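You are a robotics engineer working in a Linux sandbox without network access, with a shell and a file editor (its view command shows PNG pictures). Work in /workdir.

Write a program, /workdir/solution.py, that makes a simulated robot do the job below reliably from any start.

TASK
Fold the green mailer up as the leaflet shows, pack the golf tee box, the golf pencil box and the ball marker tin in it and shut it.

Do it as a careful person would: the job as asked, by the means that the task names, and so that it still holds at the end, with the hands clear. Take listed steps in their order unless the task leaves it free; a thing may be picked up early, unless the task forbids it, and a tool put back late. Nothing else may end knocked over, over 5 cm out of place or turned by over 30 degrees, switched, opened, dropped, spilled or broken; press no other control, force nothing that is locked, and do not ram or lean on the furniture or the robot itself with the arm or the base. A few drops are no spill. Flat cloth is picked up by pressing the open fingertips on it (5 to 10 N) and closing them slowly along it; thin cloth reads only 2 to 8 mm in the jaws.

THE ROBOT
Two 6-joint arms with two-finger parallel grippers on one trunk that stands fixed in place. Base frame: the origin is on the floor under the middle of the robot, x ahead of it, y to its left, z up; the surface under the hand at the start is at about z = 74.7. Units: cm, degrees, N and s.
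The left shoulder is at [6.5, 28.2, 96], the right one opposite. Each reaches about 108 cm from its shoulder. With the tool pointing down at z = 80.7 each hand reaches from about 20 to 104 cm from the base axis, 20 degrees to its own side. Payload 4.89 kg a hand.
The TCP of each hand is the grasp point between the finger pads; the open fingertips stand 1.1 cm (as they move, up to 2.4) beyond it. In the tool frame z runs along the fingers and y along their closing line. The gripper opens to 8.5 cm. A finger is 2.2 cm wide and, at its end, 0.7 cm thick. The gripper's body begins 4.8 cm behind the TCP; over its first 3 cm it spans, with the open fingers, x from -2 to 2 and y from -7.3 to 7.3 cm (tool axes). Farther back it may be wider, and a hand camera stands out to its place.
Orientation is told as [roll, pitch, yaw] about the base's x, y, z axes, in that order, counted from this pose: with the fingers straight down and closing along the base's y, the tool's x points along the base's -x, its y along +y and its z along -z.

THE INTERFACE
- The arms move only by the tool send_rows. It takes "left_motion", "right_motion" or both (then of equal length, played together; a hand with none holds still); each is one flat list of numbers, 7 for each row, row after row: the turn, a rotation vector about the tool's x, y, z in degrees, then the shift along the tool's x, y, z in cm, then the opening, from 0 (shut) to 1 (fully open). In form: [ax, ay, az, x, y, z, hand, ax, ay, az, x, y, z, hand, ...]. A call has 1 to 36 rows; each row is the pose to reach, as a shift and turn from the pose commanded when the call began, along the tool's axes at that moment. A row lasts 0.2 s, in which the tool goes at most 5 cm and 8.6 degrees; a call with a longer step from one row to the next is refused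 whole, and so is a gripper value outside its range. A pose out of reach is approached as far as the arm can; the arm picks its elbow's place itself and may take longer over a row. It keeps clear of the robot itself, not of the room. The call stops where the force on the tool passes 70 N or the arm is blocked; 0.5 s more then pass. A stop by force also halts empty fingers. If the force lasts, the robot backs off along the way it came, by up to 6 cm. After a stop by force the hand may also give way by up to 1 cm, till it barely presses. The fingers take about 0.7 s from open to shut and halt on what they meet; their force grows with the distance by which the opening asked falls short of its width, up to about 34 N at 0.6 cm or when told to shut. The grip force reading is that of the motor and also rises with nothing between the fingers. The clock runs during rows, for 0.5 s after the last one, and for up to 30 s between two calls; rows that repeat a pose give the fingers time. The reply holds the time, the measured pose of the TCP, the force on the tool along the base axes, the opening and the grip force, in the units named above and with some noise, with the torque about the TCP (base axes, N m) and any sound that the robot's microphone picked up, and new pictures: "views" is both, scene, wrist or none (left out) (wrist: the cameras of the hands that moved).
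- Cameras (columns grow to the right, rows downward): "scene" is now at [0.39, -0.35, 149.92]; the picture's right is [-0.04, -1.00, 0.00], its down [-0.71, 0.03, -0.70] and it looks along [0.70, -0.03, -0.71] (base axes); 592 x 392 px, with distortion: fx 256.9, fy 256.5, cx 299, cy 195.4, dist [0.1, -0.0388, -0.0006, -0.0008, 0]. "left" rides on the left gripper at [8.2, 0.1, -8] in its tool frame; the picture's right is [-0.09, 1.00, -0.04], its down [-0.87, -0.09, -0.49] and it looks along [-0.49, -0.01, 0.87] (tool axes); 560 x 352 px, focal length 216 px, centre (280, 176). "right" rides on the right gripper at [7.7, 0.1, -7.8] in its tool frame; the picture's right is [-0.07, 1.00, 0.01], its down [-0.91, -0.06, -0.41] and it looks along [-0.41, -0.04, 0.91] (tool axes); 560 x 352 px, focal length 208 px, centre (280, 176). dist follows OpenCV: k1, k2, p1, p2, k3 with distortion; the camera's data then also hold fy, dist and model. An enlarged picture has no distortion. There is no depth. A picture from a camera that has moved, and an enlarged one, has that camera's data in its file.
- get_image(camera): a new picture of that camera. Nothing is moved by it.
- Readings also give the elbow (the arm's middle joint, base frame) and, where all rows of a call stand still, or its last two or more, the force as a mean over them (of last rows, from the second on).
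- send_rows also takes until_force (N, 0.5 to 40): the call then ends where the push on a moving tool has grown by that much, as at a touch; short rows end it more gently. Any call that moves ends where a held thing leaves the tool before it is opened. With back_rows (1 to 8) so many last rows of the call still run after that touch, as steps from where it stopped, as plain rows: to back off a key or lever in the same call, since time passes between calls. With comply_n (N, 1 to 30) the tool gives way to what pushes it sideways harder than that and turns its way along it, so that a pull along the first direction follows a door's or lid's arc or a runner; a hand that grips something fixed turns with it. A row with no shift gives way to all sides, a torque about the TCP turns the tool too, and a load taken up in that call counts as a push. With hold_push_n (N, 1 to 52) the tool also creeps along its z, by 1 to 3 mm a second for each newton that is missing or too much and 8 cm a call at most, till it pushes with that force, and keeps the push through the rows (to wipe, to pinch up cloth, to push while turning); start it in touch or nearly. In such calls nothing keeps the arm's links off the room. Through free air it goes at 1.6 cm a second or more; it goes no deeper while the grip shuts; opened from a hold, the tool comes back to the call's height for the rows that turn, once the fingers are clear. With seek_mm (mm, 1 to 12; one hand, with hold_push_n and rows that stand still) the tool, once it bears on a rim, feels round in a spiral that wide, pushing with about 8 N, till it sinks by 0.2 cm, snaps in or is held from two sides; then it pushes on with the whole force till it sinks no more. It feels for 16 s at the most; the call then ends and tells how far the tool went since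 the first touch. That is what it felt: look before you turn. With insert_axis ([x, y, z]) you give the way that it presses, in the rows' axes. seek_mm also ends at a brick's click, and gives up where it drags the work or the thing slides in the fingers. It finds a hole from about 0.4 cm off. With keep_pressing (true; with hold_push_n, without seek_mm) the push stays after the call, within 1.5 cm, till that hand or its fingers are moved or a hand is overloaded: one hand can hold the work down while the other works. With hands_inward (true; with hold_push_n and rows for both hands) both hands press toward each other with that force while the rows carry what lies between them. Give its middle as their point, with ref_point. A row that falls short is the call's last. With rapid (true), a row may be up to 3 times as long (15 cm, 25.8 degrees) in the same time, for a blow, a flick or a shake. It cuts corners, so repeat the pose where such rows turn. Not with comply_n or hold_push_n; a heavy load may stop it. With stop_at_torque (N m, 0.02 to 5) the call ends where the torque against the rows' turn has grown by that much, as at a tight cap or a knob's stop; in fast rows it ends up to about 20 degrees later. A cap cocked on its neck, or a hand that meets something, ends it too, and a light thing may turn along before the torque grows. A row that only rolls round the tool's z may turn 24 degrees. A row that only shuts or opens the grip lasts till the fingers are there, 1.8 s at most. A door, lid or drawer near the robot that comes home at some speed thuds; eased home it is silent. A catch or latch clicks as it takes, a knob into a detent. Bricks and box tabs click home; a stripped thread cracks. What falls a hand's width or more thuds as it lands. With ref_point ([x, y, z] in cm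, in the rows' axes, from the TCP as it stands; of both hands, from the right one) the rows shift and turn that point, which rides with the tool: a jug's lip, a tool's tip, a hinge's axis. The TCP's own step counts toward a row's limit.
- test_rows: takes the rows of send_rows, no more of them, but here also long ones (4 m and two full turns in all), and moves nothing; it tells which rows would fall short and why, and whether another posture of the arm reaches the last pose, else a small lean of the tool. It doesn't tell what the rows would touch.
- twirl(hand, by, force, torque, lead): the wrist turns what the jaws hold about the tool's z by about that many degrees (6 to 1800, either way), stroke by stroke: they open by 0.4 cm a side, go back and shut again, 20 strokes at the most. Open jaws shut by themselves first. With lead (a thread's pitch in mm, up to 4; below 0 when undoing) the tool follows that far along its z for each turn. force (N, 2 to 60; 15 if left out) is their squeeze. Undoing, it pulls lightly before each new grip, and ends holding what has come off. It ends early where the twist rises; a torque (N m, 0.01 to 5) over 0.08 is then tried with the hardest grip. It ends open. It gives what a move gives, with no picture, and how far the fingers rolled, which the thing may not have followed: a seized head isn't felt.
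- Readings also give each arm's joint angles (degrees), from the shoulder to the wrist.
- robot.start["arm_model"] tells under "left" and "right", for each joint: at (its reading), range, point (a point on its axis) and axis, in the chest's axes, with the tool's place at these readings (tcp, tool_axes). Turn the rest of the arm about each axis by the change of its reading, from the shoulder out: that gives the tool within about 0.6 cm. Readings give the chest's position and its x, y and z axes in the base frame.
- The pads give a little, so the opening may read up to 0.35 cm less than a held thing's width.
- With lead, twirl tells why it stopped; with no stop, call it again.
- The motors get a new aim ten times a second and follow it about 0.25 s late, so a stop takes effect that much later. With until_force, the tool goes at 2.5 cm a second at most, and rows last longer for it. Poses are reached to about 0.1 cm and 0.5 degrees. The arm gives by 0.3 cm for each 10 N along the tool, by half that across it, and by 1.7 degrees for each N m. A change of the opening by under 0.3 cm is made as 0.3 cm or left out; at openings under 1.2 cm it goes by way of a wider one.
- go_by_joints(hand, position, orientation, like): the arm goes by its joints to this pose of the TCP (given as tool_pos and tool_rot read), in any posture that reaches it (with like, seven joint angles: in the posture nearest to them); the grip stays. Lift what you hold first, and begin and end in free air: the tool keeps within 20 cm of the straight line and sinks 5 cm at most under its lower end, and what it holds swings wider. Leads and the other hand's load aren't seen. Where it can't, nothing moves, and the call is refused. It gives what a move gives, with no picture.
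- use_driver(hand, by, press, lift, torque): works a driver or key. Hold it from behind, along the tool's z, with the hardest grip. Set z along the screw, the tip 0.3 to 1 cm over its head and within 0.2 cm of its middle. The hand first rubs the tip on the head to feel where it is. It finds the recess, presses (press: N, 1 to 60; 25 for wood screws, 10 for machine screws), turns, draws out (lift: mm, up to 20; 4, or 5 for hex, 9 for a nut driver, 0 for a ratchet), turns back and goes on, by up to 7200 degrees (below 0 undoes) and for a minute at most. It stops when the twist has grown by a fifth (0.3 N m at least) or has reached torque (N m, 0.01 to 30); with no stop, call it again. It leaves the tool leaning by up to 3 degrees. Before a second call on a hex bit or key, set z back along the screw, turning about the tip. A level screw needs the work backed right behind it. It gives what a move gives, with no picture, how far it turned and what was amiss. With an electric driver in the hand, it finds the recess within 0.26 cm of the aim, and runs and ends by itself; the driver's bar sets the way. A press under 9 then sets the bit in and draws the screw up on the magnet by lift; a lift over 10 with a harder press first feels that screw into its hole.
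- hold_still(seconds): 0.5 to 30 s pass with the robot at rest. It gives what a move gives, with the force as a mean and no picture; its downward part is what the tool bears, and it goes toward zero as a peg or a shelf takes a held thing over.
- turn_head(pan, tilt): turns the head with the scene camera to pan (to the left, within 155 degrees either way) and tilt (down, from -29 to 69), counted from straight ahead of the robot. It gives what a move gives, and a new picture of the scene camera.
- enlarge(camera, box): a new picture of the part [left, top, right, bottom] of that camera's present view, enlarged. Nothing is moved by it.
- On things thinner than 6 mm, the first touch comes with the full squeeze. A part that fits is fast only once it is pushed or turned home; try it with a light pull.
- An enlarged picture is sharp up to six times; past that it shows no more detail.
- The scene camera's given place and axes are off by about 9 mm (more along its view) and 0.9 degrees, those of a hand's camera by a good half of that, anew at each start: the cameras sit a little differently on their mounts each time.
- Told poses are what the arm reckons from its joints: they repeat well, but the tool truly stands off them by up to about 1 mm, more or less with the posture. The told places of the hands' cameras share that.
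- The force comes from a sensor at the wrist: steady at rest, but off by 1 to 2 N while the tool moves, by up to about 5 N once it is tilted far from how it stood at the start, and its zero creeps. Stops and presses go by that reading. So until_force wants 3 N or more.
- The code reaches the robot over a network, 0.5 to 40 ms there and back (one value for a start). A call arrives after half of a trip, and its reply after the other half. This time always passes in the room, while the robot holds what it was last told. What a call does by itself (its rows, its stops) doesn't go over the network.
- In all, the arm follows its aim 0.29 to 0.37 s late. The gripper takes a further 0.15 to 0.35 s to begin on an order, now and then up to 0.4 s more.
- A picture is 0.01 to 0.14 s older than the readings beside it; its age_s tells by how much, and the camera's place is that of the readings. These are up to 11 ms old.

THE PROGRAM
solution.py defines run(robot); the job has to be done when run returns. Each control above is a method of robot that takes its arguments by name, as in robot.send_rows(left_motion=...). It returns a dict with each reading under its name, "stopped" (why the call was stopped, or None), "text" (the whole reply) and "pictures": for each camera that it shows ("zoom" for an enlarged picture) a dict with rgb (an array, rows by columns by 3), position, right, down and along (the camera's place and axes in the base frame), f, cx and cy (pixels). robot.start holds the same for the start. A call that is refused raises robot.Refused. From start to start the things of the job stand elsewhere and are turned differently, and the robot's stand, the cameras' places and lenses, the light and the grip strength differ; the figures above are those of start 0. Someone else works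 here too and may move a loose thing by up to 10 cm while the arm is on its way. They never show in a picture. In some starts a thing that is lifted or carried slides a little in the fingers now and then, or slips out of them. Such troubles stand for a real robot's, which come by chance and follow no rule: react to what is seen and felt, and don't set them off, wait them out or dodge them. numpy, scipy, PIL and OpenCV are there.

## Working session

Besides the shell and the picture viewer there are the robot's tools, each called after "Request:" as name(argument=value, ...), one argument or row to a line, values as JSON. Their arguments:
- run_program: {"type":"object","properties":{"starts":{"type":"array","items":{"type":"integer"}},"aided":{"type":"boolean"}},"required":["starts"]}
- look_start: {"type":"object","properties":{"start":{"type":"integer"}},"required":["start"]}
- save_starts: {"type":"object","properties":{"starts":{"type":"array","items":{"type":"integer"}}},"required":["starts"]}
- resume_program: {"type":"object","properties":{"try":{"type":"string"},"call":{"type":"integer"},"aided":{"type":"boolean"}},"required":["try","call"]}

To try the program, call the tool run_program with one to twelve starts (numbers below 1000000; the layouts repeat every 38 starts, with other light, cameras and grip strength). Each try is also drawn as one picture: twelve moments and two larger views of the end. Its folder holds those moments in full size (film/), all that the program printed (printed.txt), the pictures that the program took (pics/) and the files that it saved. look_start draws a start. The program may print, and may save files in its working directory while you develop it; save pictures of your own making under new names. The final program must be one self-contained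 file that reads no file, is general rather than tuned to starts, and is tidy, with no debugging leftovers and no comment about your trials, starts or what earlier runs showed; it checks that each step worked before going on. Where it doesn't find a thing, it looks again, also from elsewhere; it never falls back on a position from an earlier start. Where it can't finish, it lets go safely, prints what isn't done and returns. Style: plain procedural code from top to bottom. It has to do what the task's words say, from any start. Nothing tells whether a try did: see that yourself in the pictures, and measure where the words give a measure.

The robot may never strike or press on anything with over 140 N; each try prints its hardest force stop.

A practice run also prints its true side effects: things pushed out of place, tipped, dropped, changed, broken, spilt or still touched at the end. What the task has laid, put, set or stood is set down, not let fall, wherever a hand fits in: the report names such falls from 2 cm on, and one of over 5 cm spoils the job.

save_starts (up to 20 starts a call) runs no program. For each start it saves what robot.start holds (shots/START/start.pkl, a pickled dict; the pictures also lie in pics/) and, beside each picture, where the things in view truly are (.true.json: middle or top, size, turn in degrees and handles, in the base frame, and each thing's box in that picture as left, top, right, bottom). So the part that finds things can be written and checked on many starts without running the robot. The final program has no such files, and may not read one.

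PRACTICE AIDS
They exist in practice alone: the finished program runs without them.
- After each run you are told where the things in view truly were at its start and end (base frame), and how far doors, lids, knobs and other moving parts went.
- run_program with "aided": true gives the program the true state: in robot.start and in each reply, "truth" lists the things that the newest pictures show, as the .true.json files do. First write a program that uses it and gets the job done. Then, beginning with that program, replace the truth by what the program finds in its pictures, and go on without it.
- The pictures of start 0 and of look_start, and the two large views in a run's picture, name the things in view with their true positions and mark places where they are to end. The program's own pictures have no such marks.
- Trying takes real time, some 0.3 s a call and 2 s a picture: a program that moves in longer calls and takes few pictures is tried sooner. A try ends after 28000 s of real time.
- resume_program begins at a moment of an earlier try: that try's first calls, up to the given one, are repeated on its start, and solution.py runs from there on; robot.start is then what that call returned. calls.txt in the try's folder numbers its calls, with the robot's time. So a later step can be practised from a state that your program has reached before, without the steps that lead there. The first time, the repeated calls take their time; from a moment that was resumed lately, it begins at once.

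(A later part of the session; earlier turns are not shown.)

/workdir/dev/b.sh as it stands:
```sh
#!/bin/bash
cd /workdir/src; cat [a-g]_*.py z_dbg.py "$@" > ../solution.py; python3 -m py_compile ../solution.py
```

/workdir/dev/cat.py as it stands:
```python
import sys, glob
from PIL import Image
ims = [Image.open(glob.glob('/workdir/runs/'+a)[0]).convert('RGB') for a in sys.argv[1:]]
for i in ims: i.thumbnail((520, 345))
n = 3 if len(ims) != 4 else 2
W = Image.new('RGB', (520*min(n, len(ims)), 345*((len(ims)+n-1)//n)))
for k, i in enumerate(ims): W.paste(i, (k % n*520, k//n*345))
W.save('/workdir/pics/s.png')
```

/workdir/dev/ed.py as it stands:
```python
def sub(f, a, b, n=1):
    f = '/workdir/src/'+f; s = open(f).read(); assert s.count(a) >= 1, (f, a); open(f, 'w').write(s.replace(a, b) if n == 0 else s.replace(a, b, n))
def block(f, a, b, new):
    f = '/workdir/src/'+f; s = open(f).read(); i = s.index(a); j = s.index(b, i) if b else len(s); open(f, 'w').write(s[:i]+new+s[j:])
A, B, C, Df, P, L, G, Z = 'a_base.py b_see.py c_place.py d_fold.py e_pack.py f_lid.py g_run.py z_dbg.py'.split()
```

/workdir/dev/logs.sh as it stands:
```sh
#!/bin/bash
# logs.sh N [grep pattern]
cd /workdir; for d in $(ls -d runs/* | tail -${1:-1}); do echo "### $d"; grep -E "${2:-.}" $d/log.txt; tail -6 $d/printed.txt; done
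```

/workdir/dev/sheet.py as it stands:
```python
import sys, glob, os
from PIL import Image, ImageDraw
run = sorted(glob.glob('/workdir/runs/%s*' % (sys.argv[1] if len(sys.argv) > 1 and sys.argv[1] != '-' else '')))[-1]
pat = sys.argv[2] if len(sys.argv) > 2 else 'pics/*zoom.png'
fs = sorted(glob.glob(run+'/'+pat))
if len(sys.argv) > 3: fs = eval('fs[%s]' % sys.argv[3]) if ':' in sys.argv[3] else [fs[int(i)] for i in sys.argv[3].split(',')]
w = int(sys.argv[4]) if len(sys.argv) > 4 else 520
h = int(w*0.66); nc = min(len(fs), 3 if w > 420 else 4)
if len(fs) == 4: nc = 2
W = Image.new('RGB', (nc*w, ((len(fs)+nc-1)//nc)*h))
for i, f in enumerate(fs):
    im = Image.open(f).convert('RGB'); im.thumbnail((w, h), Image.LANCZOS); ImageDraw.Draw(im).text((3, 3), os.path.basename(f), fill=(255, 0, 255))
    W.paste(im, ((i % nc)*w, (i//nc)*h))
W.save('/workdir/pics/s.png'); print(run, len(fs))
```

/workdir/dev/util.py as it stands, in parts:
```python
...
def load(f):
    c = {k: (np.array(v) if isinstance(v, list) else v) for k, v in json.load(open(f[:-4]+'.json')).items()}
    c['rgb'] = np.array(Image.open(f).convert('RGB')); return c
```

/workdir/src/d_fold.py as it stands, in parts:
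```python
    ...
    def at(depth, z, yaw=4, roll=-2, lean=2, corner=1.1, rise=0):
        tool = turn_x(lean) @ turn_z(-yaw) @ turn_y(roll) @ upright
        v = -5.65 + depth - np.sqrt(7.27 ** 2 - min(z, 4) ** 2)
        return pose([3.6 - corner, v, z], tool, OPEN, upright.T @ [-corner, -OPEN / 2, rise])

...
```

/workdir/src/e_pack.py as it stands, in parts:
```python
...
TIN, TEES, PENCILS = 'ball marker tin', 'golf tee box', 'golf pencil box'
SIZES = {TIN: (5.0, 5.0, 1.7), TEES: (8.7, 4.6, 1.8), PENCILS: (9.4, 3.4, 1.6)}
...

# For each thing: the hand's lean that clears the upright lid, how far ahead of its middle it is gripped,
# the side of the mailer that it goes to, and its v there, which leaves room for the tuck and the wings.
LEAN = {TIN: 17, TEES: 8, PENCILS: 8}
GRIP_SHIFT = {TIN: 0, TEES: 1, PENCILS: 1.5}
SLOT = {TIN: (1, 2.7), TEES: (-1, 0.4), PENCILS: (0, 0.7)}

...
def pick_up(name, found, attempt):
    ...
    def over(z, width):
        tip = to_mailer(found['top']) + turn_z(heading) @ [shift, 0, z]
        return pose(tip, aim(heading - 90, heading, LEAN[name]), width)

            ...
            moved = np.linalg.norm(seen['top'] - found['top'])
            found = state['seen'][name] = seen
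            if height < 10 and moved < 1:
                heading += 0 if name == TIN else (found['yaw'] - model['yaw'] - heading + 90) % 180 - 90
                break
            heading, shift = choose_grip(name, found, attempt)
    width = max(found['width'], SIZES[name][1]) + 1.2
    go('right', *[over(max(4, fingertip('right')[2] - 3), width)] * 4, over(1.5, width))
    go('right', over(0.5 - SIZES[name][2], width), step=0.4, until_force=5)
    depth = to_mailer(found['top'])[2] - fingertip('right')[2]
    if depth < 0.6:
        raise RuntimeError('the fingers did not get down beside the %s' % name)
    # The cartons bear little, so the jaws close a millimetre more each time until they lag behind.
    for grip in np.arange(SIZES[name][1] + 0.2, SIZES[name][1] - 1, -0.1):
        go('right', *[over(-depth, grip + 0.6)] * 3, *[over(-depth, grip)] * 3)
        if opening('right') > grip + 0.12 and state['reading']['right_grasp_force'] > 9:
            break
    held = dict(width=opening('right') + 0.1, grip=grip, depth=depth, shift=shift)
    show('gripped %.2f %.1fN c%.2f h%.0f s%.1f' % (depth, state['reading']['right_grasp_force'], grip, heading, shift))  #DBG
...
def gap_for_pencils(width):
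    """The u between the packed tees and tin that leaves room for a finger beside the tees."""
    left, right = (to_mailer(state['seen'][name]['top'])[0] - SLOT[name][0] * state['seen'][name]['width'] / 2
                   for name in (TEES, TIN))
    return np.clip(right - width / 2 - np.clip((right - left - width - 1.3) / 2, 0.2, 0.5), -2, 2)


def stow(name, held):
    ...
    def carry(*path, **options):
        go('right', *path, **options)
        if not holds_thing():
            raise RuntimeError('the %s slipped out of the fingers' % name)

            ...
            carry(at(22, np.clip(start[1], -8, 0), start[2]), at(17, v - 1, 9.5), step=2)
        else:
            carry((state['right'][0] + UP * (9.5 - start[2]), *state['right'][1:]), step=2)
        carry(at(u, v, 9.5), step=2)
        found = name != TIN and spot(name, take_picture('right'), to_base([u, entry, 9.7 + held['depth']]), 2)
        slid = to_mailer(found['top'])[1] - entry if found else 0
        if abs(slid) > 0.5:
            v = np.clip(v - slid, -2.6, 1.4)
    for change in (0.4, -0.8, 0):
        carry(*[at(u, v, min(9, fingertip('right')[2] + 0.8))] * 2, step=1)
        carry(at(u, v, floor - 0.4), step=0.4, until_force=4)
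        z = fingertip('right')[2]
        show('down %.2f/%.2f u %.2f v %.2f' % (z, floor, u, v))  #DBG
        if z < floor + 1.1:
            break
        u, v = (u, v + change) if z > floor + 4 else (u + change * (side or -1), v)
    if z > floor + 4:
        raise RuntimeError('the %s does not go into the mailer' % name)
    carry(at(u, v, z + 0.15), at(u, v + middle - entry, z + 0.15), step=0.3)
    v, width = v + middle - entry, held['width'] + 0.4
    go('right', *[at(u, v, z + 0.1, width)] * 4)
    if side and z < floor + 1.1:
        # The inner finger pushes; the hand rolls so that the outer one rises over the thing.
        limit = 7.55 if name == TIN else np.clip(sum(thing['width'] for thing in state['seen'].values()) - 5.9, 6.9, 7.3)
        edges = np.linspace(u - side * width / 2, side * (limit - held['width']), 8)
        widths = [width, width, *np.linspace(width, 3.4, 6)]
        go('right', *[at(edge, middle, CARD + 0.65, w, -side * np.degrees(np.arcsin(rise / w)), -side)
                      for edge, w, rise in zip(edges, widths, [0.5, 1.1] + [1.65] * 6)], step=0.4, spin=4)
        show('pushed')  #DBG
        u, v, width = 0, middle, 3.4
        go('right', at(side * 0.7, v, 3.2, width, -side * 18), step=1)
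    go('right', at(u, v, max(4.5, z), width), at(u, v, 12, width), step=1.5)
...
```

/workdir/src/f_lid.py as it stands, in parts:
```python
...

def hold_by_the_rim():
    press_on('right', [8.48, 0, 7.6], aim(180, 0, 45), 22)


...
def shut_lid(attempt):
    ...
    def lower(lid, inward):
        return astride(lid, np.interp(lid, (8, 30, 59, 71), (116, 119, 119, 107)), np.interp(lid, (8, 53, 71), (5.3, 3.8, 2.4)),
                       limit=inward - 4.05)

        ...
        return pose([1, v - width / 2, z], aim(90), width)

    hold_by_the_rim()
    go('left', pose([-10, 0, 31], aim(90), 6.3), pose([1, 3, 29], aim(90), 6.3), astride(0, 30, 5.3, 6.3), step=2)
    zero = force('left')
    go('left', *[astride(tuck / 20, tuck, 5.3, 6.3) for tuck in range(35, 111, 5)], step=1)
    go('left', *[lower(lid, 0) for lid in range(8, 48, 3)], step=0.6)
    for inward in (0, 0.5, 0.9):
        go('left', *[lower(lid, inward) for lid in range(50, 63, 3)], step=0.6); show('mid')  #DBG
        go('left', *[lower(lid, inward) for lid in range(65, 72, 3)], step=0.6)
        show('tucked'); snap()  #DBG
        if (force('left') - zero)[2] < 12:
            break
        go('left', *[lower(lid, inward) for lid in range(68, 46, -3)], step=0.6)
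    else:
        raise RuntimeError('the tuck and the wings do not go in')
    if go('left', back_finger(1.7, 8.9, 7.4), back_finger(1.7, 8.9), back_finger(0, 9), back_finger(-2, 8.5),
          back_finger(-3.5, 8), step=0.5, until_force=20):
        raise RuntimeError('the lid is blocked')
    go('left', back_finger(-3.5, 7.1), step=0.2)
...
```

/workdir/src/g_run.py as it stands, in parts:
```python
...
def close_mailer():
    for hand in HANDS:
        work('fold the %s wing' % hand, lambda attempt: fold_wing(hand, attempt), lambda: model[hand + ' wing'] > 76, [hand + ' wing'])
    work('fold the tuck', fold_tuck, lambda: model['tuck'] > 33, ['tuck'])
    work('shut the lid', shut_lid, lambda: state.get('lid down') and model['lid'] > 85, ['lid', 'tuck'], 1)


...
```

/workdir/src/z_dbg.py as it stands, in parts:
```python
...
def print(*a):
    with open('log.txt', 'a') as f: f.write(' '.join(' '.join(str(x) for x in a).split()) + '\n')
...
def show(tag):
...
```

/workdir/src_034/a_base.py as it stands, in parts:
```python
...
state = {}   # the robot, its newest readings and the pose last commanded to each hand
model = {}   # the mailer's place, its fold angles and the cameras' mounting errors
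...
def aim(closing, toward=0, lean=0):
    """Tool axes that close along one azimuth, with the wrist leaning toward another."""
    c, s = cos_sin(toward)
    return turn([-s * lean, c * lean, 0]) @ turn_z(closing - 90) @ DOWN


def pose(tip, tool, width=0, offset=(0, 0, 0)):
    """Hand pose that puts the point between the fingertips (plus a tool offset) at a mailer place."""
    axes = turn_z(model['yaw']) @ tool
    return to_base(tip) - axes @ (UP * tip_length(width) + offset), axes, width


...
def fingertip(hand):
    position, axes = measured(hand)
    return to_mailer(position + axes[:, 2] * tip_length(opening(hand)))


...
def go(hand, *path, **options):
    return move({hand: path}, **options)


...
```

Request:
resume_program(
  try="035_start9",
  call=124,
  aided=true,
)

```text
start 9: the program ran to its end; ended at 544 s after 95 calls; force stops 0; side effects: none; picture: runs/038_start9/film.png
truly, at the start (base frame, cm): green mailer middle [38.0, 20.6, 74.5], turned -105.0 degrees; golf tee box middle [53.9, -13.8, 75.6], turned -68.0 degrees; green mailer inside top [38.4, 20.5, 74.6], turned -105.0 degrees; golf pencil box middle [44.9, -14.6, 75.5], turned -138.0 degrees; ball marker tin middle [34.6, -20.0, 75.5], turned -8.0 degrees; gift tray middle [43.7, -16.1, 74.8], turned 105.0 degrees; green mailer left back ear middle [49.7, 28.8, 74.5], turned to 0.0 degrees (shut 90.0, open 0.0); green mailer back wall middle [47.0, 18.1, 74.5], turned to -0.0 degrees (shut 90.0, open 0.0); green mailer left lid wing middle [58.5, 25.8, 74.5], turned to 0.0 degrees (shut 90.0, open 0.0); green mailer lid middle [55.8, 15.7, 74.5], turned to -0.0 degrees (shut 90.0, open 0.0); green mailer left outer wall middle [41.3, 32.6, 74.5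], turned to -0.0 degrees (shut 90.0, open 0.0); green mailer left wall top middle [42.3, 36.5, 74.5], turned to 0.0 degrees (shut 90.0, open 0.0); green mailer left inner wall middle [43.4, 40.2, 74.5], turned to 0.0 degrees (shut 90.0, open 0.0); green mailer right lid wing middle [53.0, 5.7, 74.5], turned to 0.0 degrees (shut 90.0, open 0.0); green mailer tuck flap middle [64.2, 13.4, 74.5], turned to -0.0 degrees (shut 90.0, open 0.0); green mailer right back ear middle [43.9, 7.5, 74.5], turned to 0.0 degrees (shut 90.0, open 0.0)
truly, at the end (base frame, cm): green mailer middle [50.8, 23.7, 74.5], turned -93.0 degrees; golf tee box middle [53.9, -13.8, 75.6], turned -68.0 degrees; green mailer inside top [51.2, 23.7, 74.6], turned -93.0 degrees; golf pencil box middle [44.9, -14.6, 75.5], turned -138.0 degrees; ball marker tin middle [34.6, -20.0, 75.5], turned -8.0 degrees; green mailer right lid wing middle [56.1, 13.0, 87.2], turned to -0.9 degrees (shut 90.0, open 0.0); green mailer left lid wing middle [57.2, 33.8, 87.2], turned to 0.0 degrees (shut 90.0, open 0.0); green mailer tuck flap middle [56.7, 23.4, 96.0], turned to 0.7 degrees (shut 90.0, open 0.0); green mailer right wall top middle [50.4, 15.2, 81.8], turned to 93.0 degrees (shut 90.0, open 0.0); green mailer left wall top middle [51.3, 32.2, 81.8], turned to 94.9 degrees (shut 90.0, open 0.0); green mailer lid middle [56.6, 23.4, 87.3], turned to 0.1 degrees (shut 90.0, open 0.0); green mailer right outer wall middle [50.4, 14.9, 78.2], turned to 89.6 degrees (shut 90.0, open 0.0); green mailer left outer wall middle [51.3, 32.6, 78.2], turned to 89.7 degrees (shut 90.0, open 0.0); green mailer right inner wall middle [50.4, 15.6, 78.2], turned to 86.4 degrees (shut 90.0, open 0.0); green mailer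 left inner wall middle [51.3, 31.9, 78.1], turned to 85.4 degrees (shut 90.0, open 0.0); green mailer right back ear middle [53.6, 15.1, 78.0], turned to 89.5 degrees (shut 90.0, open 0.0)
truly, parts that move: green mailer left back ear turns from 90 (shut) to 0 (open) degrees: 0 at the start, 0 to 89.8 on the way, 89.5 at the end; green mailer back wall turns from 90 (shut) to 0 (open) degrees: -0 at the start, -0 to 92.4 on the way, 89.3 at the end; green mailer left lid wing turns from 90 (shut) to 0 (open) degrees: 0 at the start, 0 to 0 on the way, 0 at the end; green mailer lid turns from 90 (shut) to 0 (open) degrees: -0 at the start, -0 to 0.7 on the way, 0.1 at the end; green mailer left outer wall turns from 90 (shut) to 0 (open) degrees: -0 at the start, -0 to 90.2 on the way, 89.7 at the end; green mailer left wall top turns from 90 (shut) to 0 (open) degrees: 0 at the start, 0 to 98.1 on the way, 94.9 at the end; green mailer left inner wall turns from 90 (shut) to 0 (open) degrees: 0 at the start, 0 to 109.1 on the way, 85.4 at the end; green mailer right lid wing turns from 90 (shut) to 0 (open) degrees: 0 at the start, -1 to 0.5 on the way, -0.9 at the end
```

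```bash
cd /workdir && dev/logs.sh 1 | sed 's/ M.* t[0-9]* / /' | cut -c1-150
```

```text
### runs/038_start9
== lock the right side 0 #125
pinched #128 L0.27 F1,-0,0 R0.00 F1,-1,0 LBE=84 RBE=80 FW=84 BW=79
nudged #131 L0.27 F-1,-1,-0 R0.00 F2,0,0 LBE=84 RBE=80
roll #135 L0.27 F1,1,-1 R0.00 F1,-2,1 LBE=84 FW=79 LOW=6
up #138 L0.27 F2,-1,10 R0.00 F1,-2,-0 LBE=84 RIW=6 BW=83 ROW=84 RWT=7
over #141 L0.27 F1,-0,8 R5.03 F0,-1,-0 LBE=84 RIW=33 BW=84 RWT=81
w2.5 #142 L0.27 F1,-0,9 R2.48 F-2,-1,1 LBE=84 RIW=72 BW=84
lock the right side: test
TROUBLE #142 L0.27 F1,-0,9 R2.48 F-2,-1,1 LBE=84 RIW=72 BW=84
look #150 t392 at 50.3,23.9,-93.0 ag 0.90 err 0.02,-0.20,-0.0 z0.06 FW=84 BW=82 LBE=85/83 RFE=83 RBE=72 ROW=51/50 RWT=32/52 RIW=58/37
== lock the right side 1 #150
pinched #153 L0.27 F1,0,-0 R0.00 F-0,-2,0 LBE=83 RBE=81 RIW=37 FW=84 BW=83
nudged #156 L0.32 F-0,-2,1 R0.00 F1,1,1 LBE=83 RIW=37 ROW=47 RWT=52
over #160 L0.27 F0,0,-0 R5.08 F1,-0,-0 LBE=83 RIW=46 RWT=68
w2.5 #161 L0.27 F1,1,-0 R2.48 F-1,-1,1 LBE=83 RIW=65 RWT=96
w0 #162 L0.27 F1,1,3 R0.92 F-0,-2,-4 LBE=83 RIW=111 RWT=69
>>#163 heard: click, click
slide 2.0 #163 L0.32 F-2,0,0 R0.95 F3,-2,26 LBE=83 RIW=100 RWT=81
top clicks 2 #167 L0.27 F-0,1,-0 R0.00 F2,-3,23 LBE=83
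look #175 t449 at 50.6,24.0,-93.2 ag 0.91 err 0.07,-0.28,0.2 z0.06 LBE=85/83 RWT=84/93 RIW=95/86
== lock the left side 0 #175
pinched #178 L0.00 F1,1,-1 R0.27 F-0,-1,0 LBE=83
roll #181 L0.00 F1,1,-0 R0.27 F1,-1,-1 M0.7,-0.0,0 t11
up #184 L0.00 F-0,1,-0 R0.27 F-0,0,6 LIW=6 LWT=7 LOW=84
over #188 L5.03 F0,1,-0 R0.27 F-0,-0,5 LIW=32 LWT=82
w2.5 #189 L2.52 F4,-1,2 R0.27 F-0,1,5 LIW=64 LWT=98
lock the left side: test
TROUBLE #189 L2.52 F4,-1,2 R0.27 F-0,1,5 LIW=64 LWT=98
look #197 t494 at 50.9,23.8,-93.1 ag 0.89 err 0.04,-0.26,0.1 z0.06 LBE=85 LOW=52/49 LWT=53/54 LIW=31/31 RWT=84/93 RIW=95/86
== lock the left side 1 #197
pinched #200 L0.00 F0,1,-1 R0.27 F-0,-1,1 M0.0,0.0,0 t0
over #203 L5.03 F-0,0,1 R0.27 F1,-0,0 LIW=40 LWT=75
w2.5 #204 L2.48 F4,-1,1 R0.27 F-1,-0,-0 LIW=64 LWT=98
w0 #205 L0.92 F3,-0,-4 R0.27 F-2,-0,3 LIW=109 LWT=71
slide 2.0 #206 L0.95 F5,-6,34 R0.27 F-3,3,0 LIW=105 LWT=75
>>#207 heard: click, click
slide 1.2 #207 L0.95 F5,-5,41 R0.27 F-3,3,0 LIW=97 LWT=84
top clicks 2 #211 L0.00 F4,-5,30 R0.27 F-2,1,-0 M0.1,0.0,0 t0
look #219 t544 at 51.1,23.7,-93.1 ag 0.89 err -0.01,-0.29,0.1 z0.06 LWT=84/95 LIW=95/85 RWT=84/93 RIW=95/86
```

```bash
cd /workdir && ls runs/002_start0/pics | grep png | head; python3 - <<'E'
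import json, glob
from PIL import Image
ims = []
for n in range(20):
    t = json.load(open(glob.glob('/workdir/shots/%d/pics/*scene.true.json' % n)[0])); t = t if isinstance(t, list) else t.get('things', t)
    if n == 0: print([x['name'] for x in t if 'mailer' not in x['name']])
E
python3 dev/sheet.py 002 'pics/*zoom.png' 0:3 700
```

```text
000_left.png
000_right.png
000_scene.png
001_zoom.png
002_zoom.png
003_zoom.png
004_zoom.png
005_zoom.png
['golf tee box', 'golf pencil box', 'ball marker tin', 'gift tray']
/workdir/runs/002_start0 3
```

View /workdir/pics/s.png

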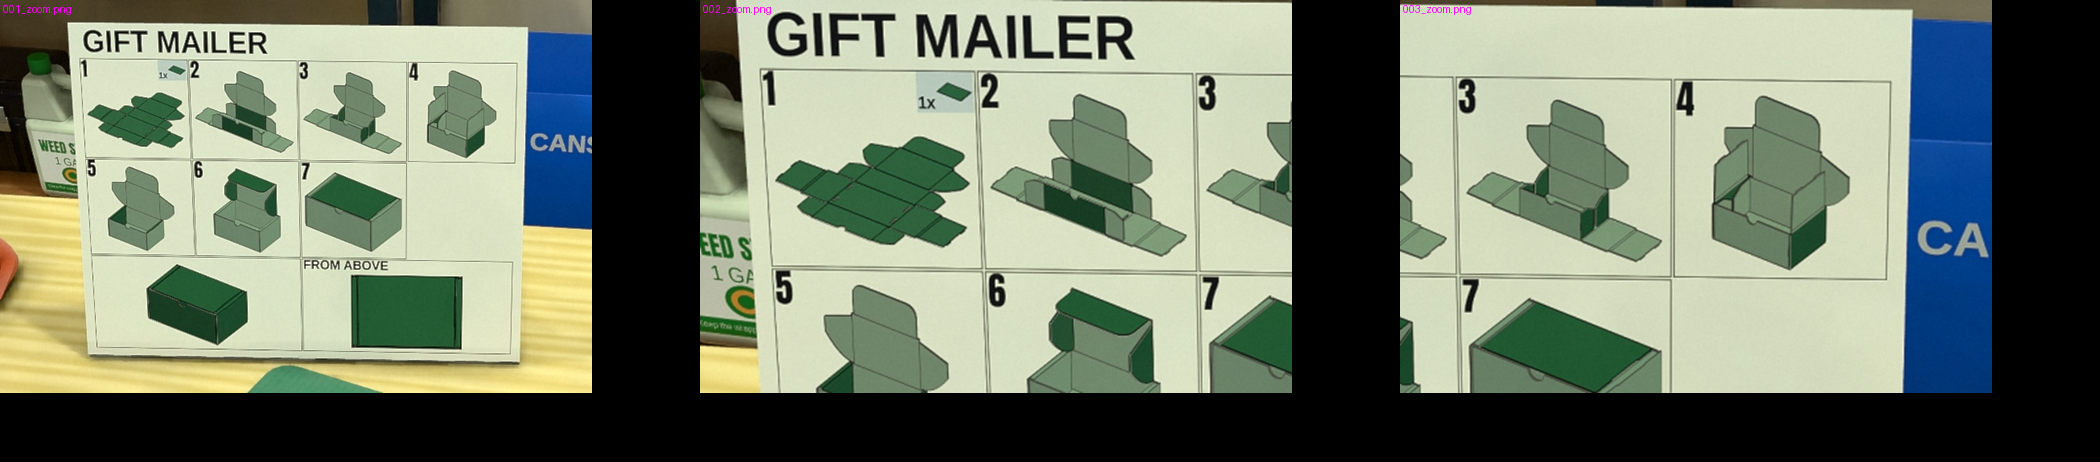

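```bash
cd /workdir && for s in 3 4 5 8 10 13 15 17 19; do echo -n "$s: "; grep -E "^(down|gripped|mid|tucked|shut)" runs/035_start$s/log.txt | sed -E 's/^down ([^ ]+) u ([^ ]+).*/d\1(\2)/; s/^gripped [^ ]+ ([^ ]+).*/| \1/; s/^(mid|tucked|shut [0-9.]+) #[0-9]+ L[^ ]+ (F[^ ]+).* t[0-9]+ /\1 \2 /; s/[LR](WT|IW)=[0-9]+ ?//g' | tr '\n' ' '; echo; done; sed -n '/== pack ball marker tin 0/,/== pack golf tee/p' runs/035_start13/log.txt | cut -c1-130
```

```text
3: | 17.1N d1.18/0.92(1.50) | 11.4N d0.98/0.90(-1.50) | 10.7N d1.56/0.99(-0.05) mid F2,0,7 L=55 T=122 tucked F-2,-4,10 L=61 T=121 shut 7.24 F-0,-1,3 L=91 T=88 
4: | 17.4N d0.67/0.62(1.50) | 11.2N d0.95/0.82(-1.50) | 9.2N d2.23/0.84(-0.04) d2.29/0.84(-0.44) d1.55/0.84(0.36) mid F0,-1,9 L=51 T=120 tucked F0,-3,10 L=60 T=122 shut 7.31 F0,-0,4 L=91 T=88 
5: | 19.1N d0.90/0.85(1.50) | 10.5N d1.14/0.93(-1.50) | 11.4N d1.76/0.87(0.21) mid F-0,-0,10 L=52 T=123 tucked F-1,-3,11 L=59 T=122 shut 7.24 F0,0,6 L=91 T=88 
8: | 25.9N d0.84/0.79(1.50) | 9.7N d0.87/0.78(-1.50) | 10.1N d2.06/0.92(0.06) d2.20/0.92(-0.34) d2.74/0.92(0.46) mid F2,-0,7 L=54 T=121 tucked F1,-3,9 L=60 T=122 shut 7.24 F-1,0,4 L=91 T=88 
10: | 19.6N d0.86/0.77(1.50) | 12.2N d0.90/0.79(-1.50) | 10.0N d1.48/0.86(0.50) mid F-1,-0,8 L=54 T=118 tucked F2,1,8 L=59 T=122 shut 7.24 F-1,-1,4 L=91 T=88 
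13: | 17.7N | 15.8N d0.73/0.74(1.50) | 10.0N d1.18/1.00(-1.50) | 9.8N d1.57/0.85(0.08) mid F0,-1,9 L=53 T=120 tucked F1,-0,10 L=58 T=122 shut 7.25 F0,-1,5 L=91 T=88 
15: | 18.2N d0.85/0.79(1.50) | 10.3N d1.16/0.94(-1.50) | 10.7N d2.76/0.86(-0.43) d2.75/0.86(-0.83) d2.40/0.86(-0.03) mid F1,-1,6 L=56 T=120 tucked F1,-3,9 L=62 T=119 shut 7.35 F-1,-0,5 L=91 T=88 
17: | 17.0N d0.85/0.79(1.50) | 9.7N d0.90/0.78(-1.50) | 10.1N d2.39/0.87(-0.47) d2.86/0.87(-0.87) d2.29/0.87(-0.07) mid F3,-0,7 T=120 L=55 tucked F0,2,7 T=124 L=57 shut 7.25 F0,0,4 T=88 L=91 
19: | 18.6N d0.90/0.76(1.50) | 10.5N d1.74/0.93(-1.50) | 11.1N d1.68/1.03(0.24) mid F0,0,6 L=55 T=120 tucked F0,1,8 L=57 T=121 shut 7.25 F-0,0,2 L=91 T=88 
== pack ball marker tin 0 #200
scene #201 0.98 at [30.52 -4.14] 90 LW 5.2,5.2 err [ 0.19 0.21 -0.12] 0 true [5.0, 5.0] age 0
right #204 0.95 at [30.55 -4.1 ] 90 LW 4.9,4.9 err [ 0.15 0.18 -0.12] 0 true [5.0, 5.0] age 0
right #207 0.98 at [30.62 -4.11] 90 LW 4.9,4.9 err [ 0.09 0.18 -0.12] 0 true [5.0, 5.0] age 0
gripped 1.29 17.7N c4.80 h270 s0.0 #214 L0.00 F1,-1,1 R5.00 F1,-2,1 M0.0,-0.1,0 t0
pack the ball marker tin: the ball marker tin slipped out of the fingers
TROUBLE #217 L0.00 F1,-2,1 R4.79 F0,-1,-0 M0.0,-0.1,0 t0
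look #225 t527 at 60.1,12.0,-90.0 ag 0.90 err 0.01,-0.14,0.0 z0.08 LWT=84/91 LIW=95/89 RWT=84/88
right #228 0.00 at [-10.13 6.52] 90 LW 4.5,4.5 err [ 35.64 -10.65 0.98] 0 true [5.0, 5.0] age 0 tilt 10
right #228 0.00 at [ -8.86 -10.13] 90 LW 4.5,4.5 err [34.37 6. -0.72] 0 true [5.0, 5.0] age 0 tilt 10
right #231 0.00 at [-12.22 -9.92] 90 LW 4.5,4.5 err [37.73 5.79 0.98] 0 true [5.0, 5.0] age 0 tilt 10
right #231 0.00 at [-12.07 5.71] 90 LW 4.5,4.5 err [37.58 -9.84 -0.72] 0 true [5.0, 5.0] age 0 tilt 10
look #236 t537 at 60.1,12.0,-90.0 ag 0.90 err 0.01,-0.13,0.0 z0.08 LWT=84/91 LIW=95/89 RWT=84/88
== pack ball marker tin 1 #236
scene #237 0.96 at [25.44 -4.13] 90 LW 5.2,5.2 err [0.06 0.02 0.78] 0 true [5.0, 5.0] age 0 tilt 10
right #240 0.98 at [25.48 -4.1 ] 90 LW 5.0,5.0 err [ 0.03 -0.02 0.78] 0 true [5.0, 5.0] age 0 tilt 10
right #243 0.96 at [25.38 -3.87] 90 LW 5.1,5.1 err [ 0.13 -0.24 0.78] 0 true [5.0, 5.0] age 0 tilt 10
gripped 1.26 15.8N c4.90 h270 s0.0 #249 L0.00 F1,-1,1 R5.11 F1,-1,1 M0.0,-0.1,0 t0
down 0.73/0.74 u 1.50 v 1.80 #254 L0.00 F1,-1,1 R5.11 F0,-1,0 M0.0,-0.1,0 t0
pushed #257 L0.00 F1,-1,1 R3.36 F3,-4,0 M0.2,-0.1,0 t0
right #262 0.98 at [4.66 2.43] 90 LW 5.0,5.0 err [ 0.04 0.04 -0.02] 0 true [5.0, 5.0] age 0
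look #267 t581 at 60.1,11.9,-90.1 ag 0.90 err 0.06,-0.13,0.1 z0.08 LWT=84/91 LIW=95/89 RWT=84/88
== pack golf tee box 0 #267
```

```bash
cd /workdir/src && python3 - <<'E'
exec(open('../dev/ed.py').read())
sub(P, """# For each thing: the hand's lean that clears the upright lid, how far ahead of its middle it is gripped,
# the side of the mailer that it goes to, and its v there, which leaves room for the tuck and the wings.
""", """# For each thing: the hand's lean that clears the upright lid; how far from its middle and how deep it is
# gripped; the side of the mailer that it goes to and its v there, which leaves room for the tuck and the wings.
""")
sub(P, "SLOT = {", "GRIP_DEPTH = {TIN: 1.2, TEES: 1.3, PENCILS: 0.85}\nSLOT = {")
sub(P, "over(0.5 - SIZES[name][2], width)", "over(-GRIP_DEPTH[name] - 0.25 * (attempt > 1), width)")
sub(P, "if depth < 0.6:", "if depth < 0.55:")
block(P, "    for change in (0.4, -0.8, 0):", "    carry(at(u, v, z + 0.15), at(u, v + middle", '''    # The height at which the way down ends tells whether the thing met the rim or another thing, or a finger did.
    for change in (0.4, -0.8, 0):
        carry(at(u, v, floor - 0.4), step=0.4, until_force=4)
        z = fingertip('right')[2]
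        show('down %.2f/%.2f u %.2f v %.2f' % (z, floor, u, v))  #DBG
        if z < floor + 0.8 or not change:
            break
        carry(at(u, v, z + 0.2))
        u, v = (u, v + change) if z > floor + 4 else (u - 0.3, v) if z > floor + 1.55 else (u + 0.2, v)
        carry(at(u, v, z + 0.2))
    if z > floor + 4:
        raise RuntimeError('the %s does not go into the mailer' % name)
''')
sub(P, "limit = 7.55 if name == TIN else np.clip(sum(thing['width'] for thing in state['seen'].values()) - 5.9, 6.9, 7.3)", "limit = 7.8 if name == TIN else np.clip(sum(thing['width'] for thing in state['seen'].values()) - 6, 6.8, 7.15)")
sub(P, "np.clip((right - left - width - 1.3) / 2, 0.2, 0.5)", "np.clip((right - left - width - 1.3) / 2, 0.1, 0.5)")
sub(P, "TIN: (1, 2.7)", "TIN: (1, 2.6)")
sub(L, """        go('left', *[lower(lid, inward) for lid in range(50, 63, 3)], step=0.6); show('mid')  #DBG
        go('left', *[lower(lid, inward) for lid in range(65, 72, 3)], step=0.6)
""", """        go('left', *[lower(lid, inward) for lid in range(50, 72, 3)], step=0.6)
""")
sub(L, "[2] < 12:", "[2] < 14.5 + 4 * inward:")
sub(L, """    hold_by_the_rim()
    go('left', pose([-10, 0, 31], aim(90), 6.3)""", """    if model['lid'] > 20:
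        raise RuntimeError('the lid stands half shut')
    hold_by_the_rim()
    go('left', pose([-10, 0, 31], aim(90), 6.3)""")
sub(G, "['lid', 'tuck'], 1)", "['lid', 'tuck'], 3)")
E
cd .. && dev/b.sh
```

```text
(no output)
```

Request:
run_program(
  starts=[38,39,40,44,45,49,50,52,54,56,41,47],
  aided=true,
)

```text
start 38: the program ran to its end; ended at 878 s after 370 calls; force stops 0; side effects: none; picture: runs/039_start38/film.png
truly, at the start (base frame, cm): green mailer middle [73.6, 21.6, 74.9], turned -120.0 degrees; golf tee box middle [62.7, -15.8, 76.0], turned 47.0 degrees; green mailer inside top [73.9, 21.4, 75.0], turned -120.0 degrees; golf pencil box middle [69.5, -20.5, 76.0], turned -88.0 degrees; ball marker tin middle [78.6, -23.8, 75.9], turned 150.0 degrees; gift tray middle [69.5, -20.5, 75.2], turned -125.0 degrees; green mailer right front ear middle [60.2, 16.6, 74.9], turned to -0.0 degrees (shut 90.0, open 0.0); green mailer front wall middle [65.6, 26.2, 74.9], turned to 0.0 degrees (shut 90.0, open 0.0); green mailer right inner wall middle [63.4, 3.9, 74.9], turned to 0.0 degrees (shut 90.0, open 0.0); green mailer right outer wall middle [67.4, 10.7, 74.9], turned to -0.0 degrees (shut 90.0, open 0.0); green mailer right wall top middle [65.4, 7.3, 74.9], turned to 0.0 degrees (shut 90.0, open 0.0); green mailer right back ear middle [76.0, 7.4, 74.9], turned to 0.0 degrees (shut 90.0, open 0.0); green mailer left front ear middle [71.2, 35.7, 74.9], turned to -0.0 degrees (shut 90.0, open 0.0); green mailer back wall middle [81.7, 16.9, 74.9], turned to -0.0 degrees (shut 90.0, open 0.0)
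truly, at the end (base frame, cm): green mailer middle [62.2, 11.9, 74.9], turned -89.0 degrees; green mailer inside top [62.6, 11.9, 75.0], turned -89.0 degrees; green mailer right wall top middle [62.4, 3.4, 82.2], turned to 91.4 degrees (shut 90.0, open 0.0); green mailer left wall top middle [62.1, 20.4, 82.2], turned to 90.4 degrees (shut 90.0, open 0.0); green mailer right lid wing middle [62.6, 4.2, 79.2], turned to 89.2 degrees (shut 90.0, open 0.0); green mailer right outer wall middle [62.4, 3.1, 78.6], turned to 89.6 degrees (shut 90.0, open 0.0); green mailer left lid wing middle [62.3, 19.6, 79.3], turned to 89.2 degrees (shut 90.0, open 0.0); green mailer left outer wall middle [62.1, 20.8, 78.6], turned to 89.6 degrees (shut 90.0, open 0.0); green mailer right inner wall middle [62.4, 3.8, 78.6], turned to 88.0 degrees (shut 90.0, open 0.0); green mailer right front ear middle [59.2, 3.3, 78.4], turned to 89.5 degrees (shut 90.0, open 0.0); green mailer left inner wall middle [62.1, 20.0, 78.6], turned to 89.1 degrees (shut 90.0, open 0.0); green mailer right back ear middle [65.5, 3.5, 78.4], turned to 89.5 degrees (shut 90.0, open 0.0); green mailer left front ear middle [58.9, 20.4, 78.4], turned to 89.5 degrees (shut 90.0, open 0.0); green mailer left back ear middle [65.1, 20.5, 78.4], turned to 89.5 degrees (shut 90.0, open 0.0); green mailer lid middle [62.3, 11.9, 82.0], turned to 91.4 degrees (shut 90.0, open 0.0); gift tray middle [69.6, -20.9, 75.2], turned -126.0 degrees
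truly, parts that move: green mailer right front ear turns from 90 (shut) to 0 (open) degrees: -0 at the start, -9.7 to 150.1 on the way, 89.5 at the end; green mailer front wall turns from 90 (shut) to 0 (open) degrees: 0 at the start, 0 to 139.8 on the way, 89.3 at the end; green mailer right inner wall turns from 90 (shut) to 0 (open) degrees: 0 at the start, 0 to 109.6 on the way, 88 at the end; green mailer right outer wall turns from 90 (shut) to 0 (open) degrees: -0 at the start, -0.1 to 90.3 on the way, 89.6 at the end; green mailer right wall top turns from 90 (shut) to 0 (open) degrees: 0 at the start, 0 to 95.9 on the way, 91.4 at the end; green mailer right back ear turns from 90 (shut) to 0 (open) degrees: 0 at the start, -40.5 to 143.3 on the way, 89.5 at the end; green mailer left front ear turns from 90 (shut) to 0 (open) degrees: -0 at the start, -9.7 to 148.3 on the way, 89.5 at the end; green mailer back wall turns from 90 (shut) to 0 (open) degrees: -0 at the start, -0 to 151.1 on the way, 91 at the end

start 39: the program ran to its end; ended at 837 s after 355 calls; force stops 0; side effects: none; picture: runs/039_start39/film.png
truly, at the start (base frame, cm): green mailer middle [36.1, 13.9, 76.1], turned -72.0 degrees; golf tee box middle [41.9, -16.2, 77.4], turned 19.0 degrees; green mailer inside top [36.5, 14.0, 76.3], turned -72.0 degrees; golf pencil box middle [43.0, -23.9, 77.1], turned 21.0 degrees; ball marker tin middle [44.3, -32.2, 77.2], turned 31.0 degrees; green mailer tuck flap middle [62.0, 22.1, 76.1], turned to -0.0 degrees (shut 90.0, open 0.0); green mailer lid middle [53.7, 19.5, 76.1], turned to -0.0 degrees (shut 90.0, open 0.0); mailer leaflet middle [87.5, 16.7, 89.3], turned -96.0 degrees; gift tray middle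 [43.3, -25.3, 76.5], turned 177.0 degrees; green mailer left lid wing middle [50.5, 29.4, 76.1], turned to 0.0 degrees (shut 90.0, open 0.0); green mailer right lid wing middle [56.8, 9.5, 76.1], turned to 0.0 degrees (shut 90.0, open 0.0); green mailer back wall middle [45.0, 16.7, 76.1], turned to -0.0 degrees (shut 90.0, open 0.0); green mailer left back ear middle [41.5, 27.2, 76.1], turned to 0.0 degrees (shut 90.0, open 0.0); green mailer right back ear middle [48.1, 6.2, 76.1], turned to -0.0 degrees (shut 90.0, open 0.0); green mailer left outer wall middle [32.3, 25.8, 76.1], turned to -0.0 degrees (shut 90.0, open 0.0); green mailer right outer wall middle [39.8, 2.0, 76.1], turned to -0.0 degrees (shut 90.0, open 0.0)
truly, at the end (base frame, cm): green mailer middle [60.8, 12.0, 76.1], turned -89.0 degrees; green mailer inside top [61.2, 12.0, 76.3], turned -89.0 degrees; green mailer left wall top middle [60.6, 20.5, 83.4], turned to 91.5 degrees (shut 90.0, open 0.0); green mailer right wall top middle [61.0, 3.5, 83.5], turned to 86.5 degrees (shut 90.0, open 0.0); green mailer left lid wing middle [60.8, 19.7, 80.5], turned to 89.2 degrees (shut 90.0, open 0.0); green mailer left outer wall middle [60.6, 20.9, 79.8], turned to 89.6 degrees (shut 90.0, open 0.0); green mailer right lid wing middle [61.1, 4.3, 80.5], turned to 89.2 degrees (shut 90.0, open 0.0); green mailer right outer wall middle [61.0, 3.2, 79.8], turned to 89.6 degrees (shut 90.0, open 0.0); green mailer right inner wall middle [61.0, 3.9, 79.9], turned to 92.9 degrees (shut 90.0, open 0.0); green mailer left inner wall middle [60.6, 20.1, 79.8], turned to 87.9 degrees (shut 90.0, open 0.0); green mailer left back ear middle [63.6, 20.6, 79.6], turned to 89.5 degrees (shut 90.0,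 open 0.0); green mailer left front ear middle [57.4, 20.4, 79.7], turned to 89.5 degrees (shut 90.0, open 0.0); green mailer right front ear middle [57.8, 3.4, 79.7], turned to 89.5 degrees (shut 90.0, open 0.0); green mailer lid middle [60.8, 12.0, 83.2], turned to 91.4 degrees (shut 90.0, open 0.0); green mailer back wall middle [66.3, 12.1, 79.8], turned to 91.0 degrees (shut 90.0, open 0.0); green mailer front wall middle [55.1, 11.9, 79.8], turned to 89.3 degrees (shut 90.0, open 0.0)
truly, parts that move: green mailer tuck flap turns from 90 (shut) to 0 (open) degrees: -0 at the start, -8.9 to 120.8 on the way, 88.3 at the end; green mailer lid turns from 90 (shut) to 0 (open) degrees: -0 at the start, -5.2 to 91.4 on the way, 91.4 at the end; green mailer left lid wing turns from 90 (shut) to 0 (open) degrees: 0 at the start, 0 to 149.7 on the way, 89.2 at the end; green mailer right lid wing turns from 90 (shut) to 0 (open) degrees: 0 at the start, 0 to 149.2 on the way, 89.2 at the end; green mailer back wall turns from 90 (shut) to 0 (open) degrees: -0 at the start, -0 to 150.7 on the way, 91 at the end; green mailer left back ear turns from 90 (shut) to 0 (open) degrees: 0 at the start, -38.8 to 143.3 on the way, 89.5 at the end; green mailer right back ear turns from 90 (shut) to 0 (open) degrees: -0 at the start, -38.8 to 141.6 on the way, 90 at the end; green mailer left outer wall turns from 90 (shut) to 0 (open) degrees: -0 at the start, -0 to 90.3 on the way, 89.6 at the end

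start 40: the program ran to its end; ended at 858 s after 369 calls; force stops 0; side effects: none; picture: runs/039_start40/film.png
truly, at the start (base frame, cm): green mailer middle [65.8, 23.6, 75.0], turned -84.0 degrees; golf tee box middle [74.0, -23.8, 76.2], turned 24.0 degrees; green mailer inside top [66.2, 23.7, 75.2], turned -84.0 degrees; golf pencil box middle [77.2, -15.3, 76.0], turned -10.0 degrees; ball marker tin middle [74.9, -9.3, 76.2], turned 42.0 degrees; green mailer left outer wall middle [64.5, 36.1, 75.0], turned to -0.0 degrees (shut 90.0, open 0.0); green mailer left wall top middle [64.1, 40.0, 75.0], turned to 0.0 degrees (shut 90.0, open 0.0); gift tray middle [75.8, -16.1, 75.4], turned 3.0 degrees; green mailer left back ear middle [73.7, 35.5, 75.0], turned to 0.0 degrees (shut 90.0, open 0.0); green mailer left inner wall middle [63.7, 43.9, 75.0], turned to 0.0 degrees (shut 90.0, open 0.0); green mailer left front ear middle [55.5, 33.6, 75.0], turned to -0.0 degrees (shut 90.0, open 0.0); green mailer back wall middle [75.0, 24.6, 75.0], turned to -0.0 degrees (shut 90.0, open 0.0); green mailer left lid wing middle [83.0, 35.9, 75.0], turned to 0.0 degrees (shut 90.0, open 0.0); green mailer front wall middle [56.5, 22.7, 75.0], turned to 0.0 degrees (shut 90.0, open 0.0); green mailer lid middle [84.1, 25.5, 75.0], turned to -0.0 degrees (shut 90.0, open 0.0); green mailer right inner wall middle [67.9, 3.3, 75.0], turned to 0.0 degrees (shut 90.0, open 0.0)
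truly, at the end (base frame, cm): green mailer middle [61.4, 17.1, 75.0], turned -87.0 degrees; green mailer inside top [61.8, 17.1, 75.2], turned -87.0 degrees; green mailer right wall top middle [61.8, 8.5, 82.4], turned to 81.3 degrees (shut 90.0, open 0.0); green mailer left wall top middle [61.1, 25.6, 82.3], turned to 93.3 degrees (shut 90.0, open 0.0); green mailer right lid wing middle [62.0, 9.3, 79.4], turned to 89.2 degrees (shut 90.0, open 0.0); green mailer left lid wing middle [61.3, 24.8, 79.4], turned to 89.2 degrees (shut 90.0, open 0.0); green mailer right outer wall middle [61.8, 8.2, 78.7], turned to 89.7 degrees (shut 90.0, open 0.0); green mailer left outer wall middle [61.1, 25.9, 78.7], turned to 89.6 degrees (shut 90.0, open 0.0); green mailer right inner wall middle [61.8, 8.9, 78.8], turned to 98.1 degrees (shut 90.0, open 0.0); green mailer left inner wall middle [61.1, 25.2, 78.7], turned to 86.1 degrees (shut 90.0, open 0.0); green mailer left front ear middle [57.9, 25.4, 78.6], turned to 89.5 degrees (shut 90.0, open 0.0); green mailer right front ear middle [58.7, 8.4, 78.6], turned to 89.5 degrees (shut 90.0, open 0.0); green mailer left back ear middle [64.1, 25.7, 78.5], turned to 89.5 degrees (shut 90.0, open 0.0); green mailer lid middle [61.5, 17.1, 82.1], turned to 91.4 degrees (shut 90.0, open 0.0); gift tray middle [75.8, -16.1, 75.4], turned 3.0 degrees; green mailer back wall middle [67.0, 17.3, 78.7], turned to 91.0 degrees (shut 90.0, open 0.0)
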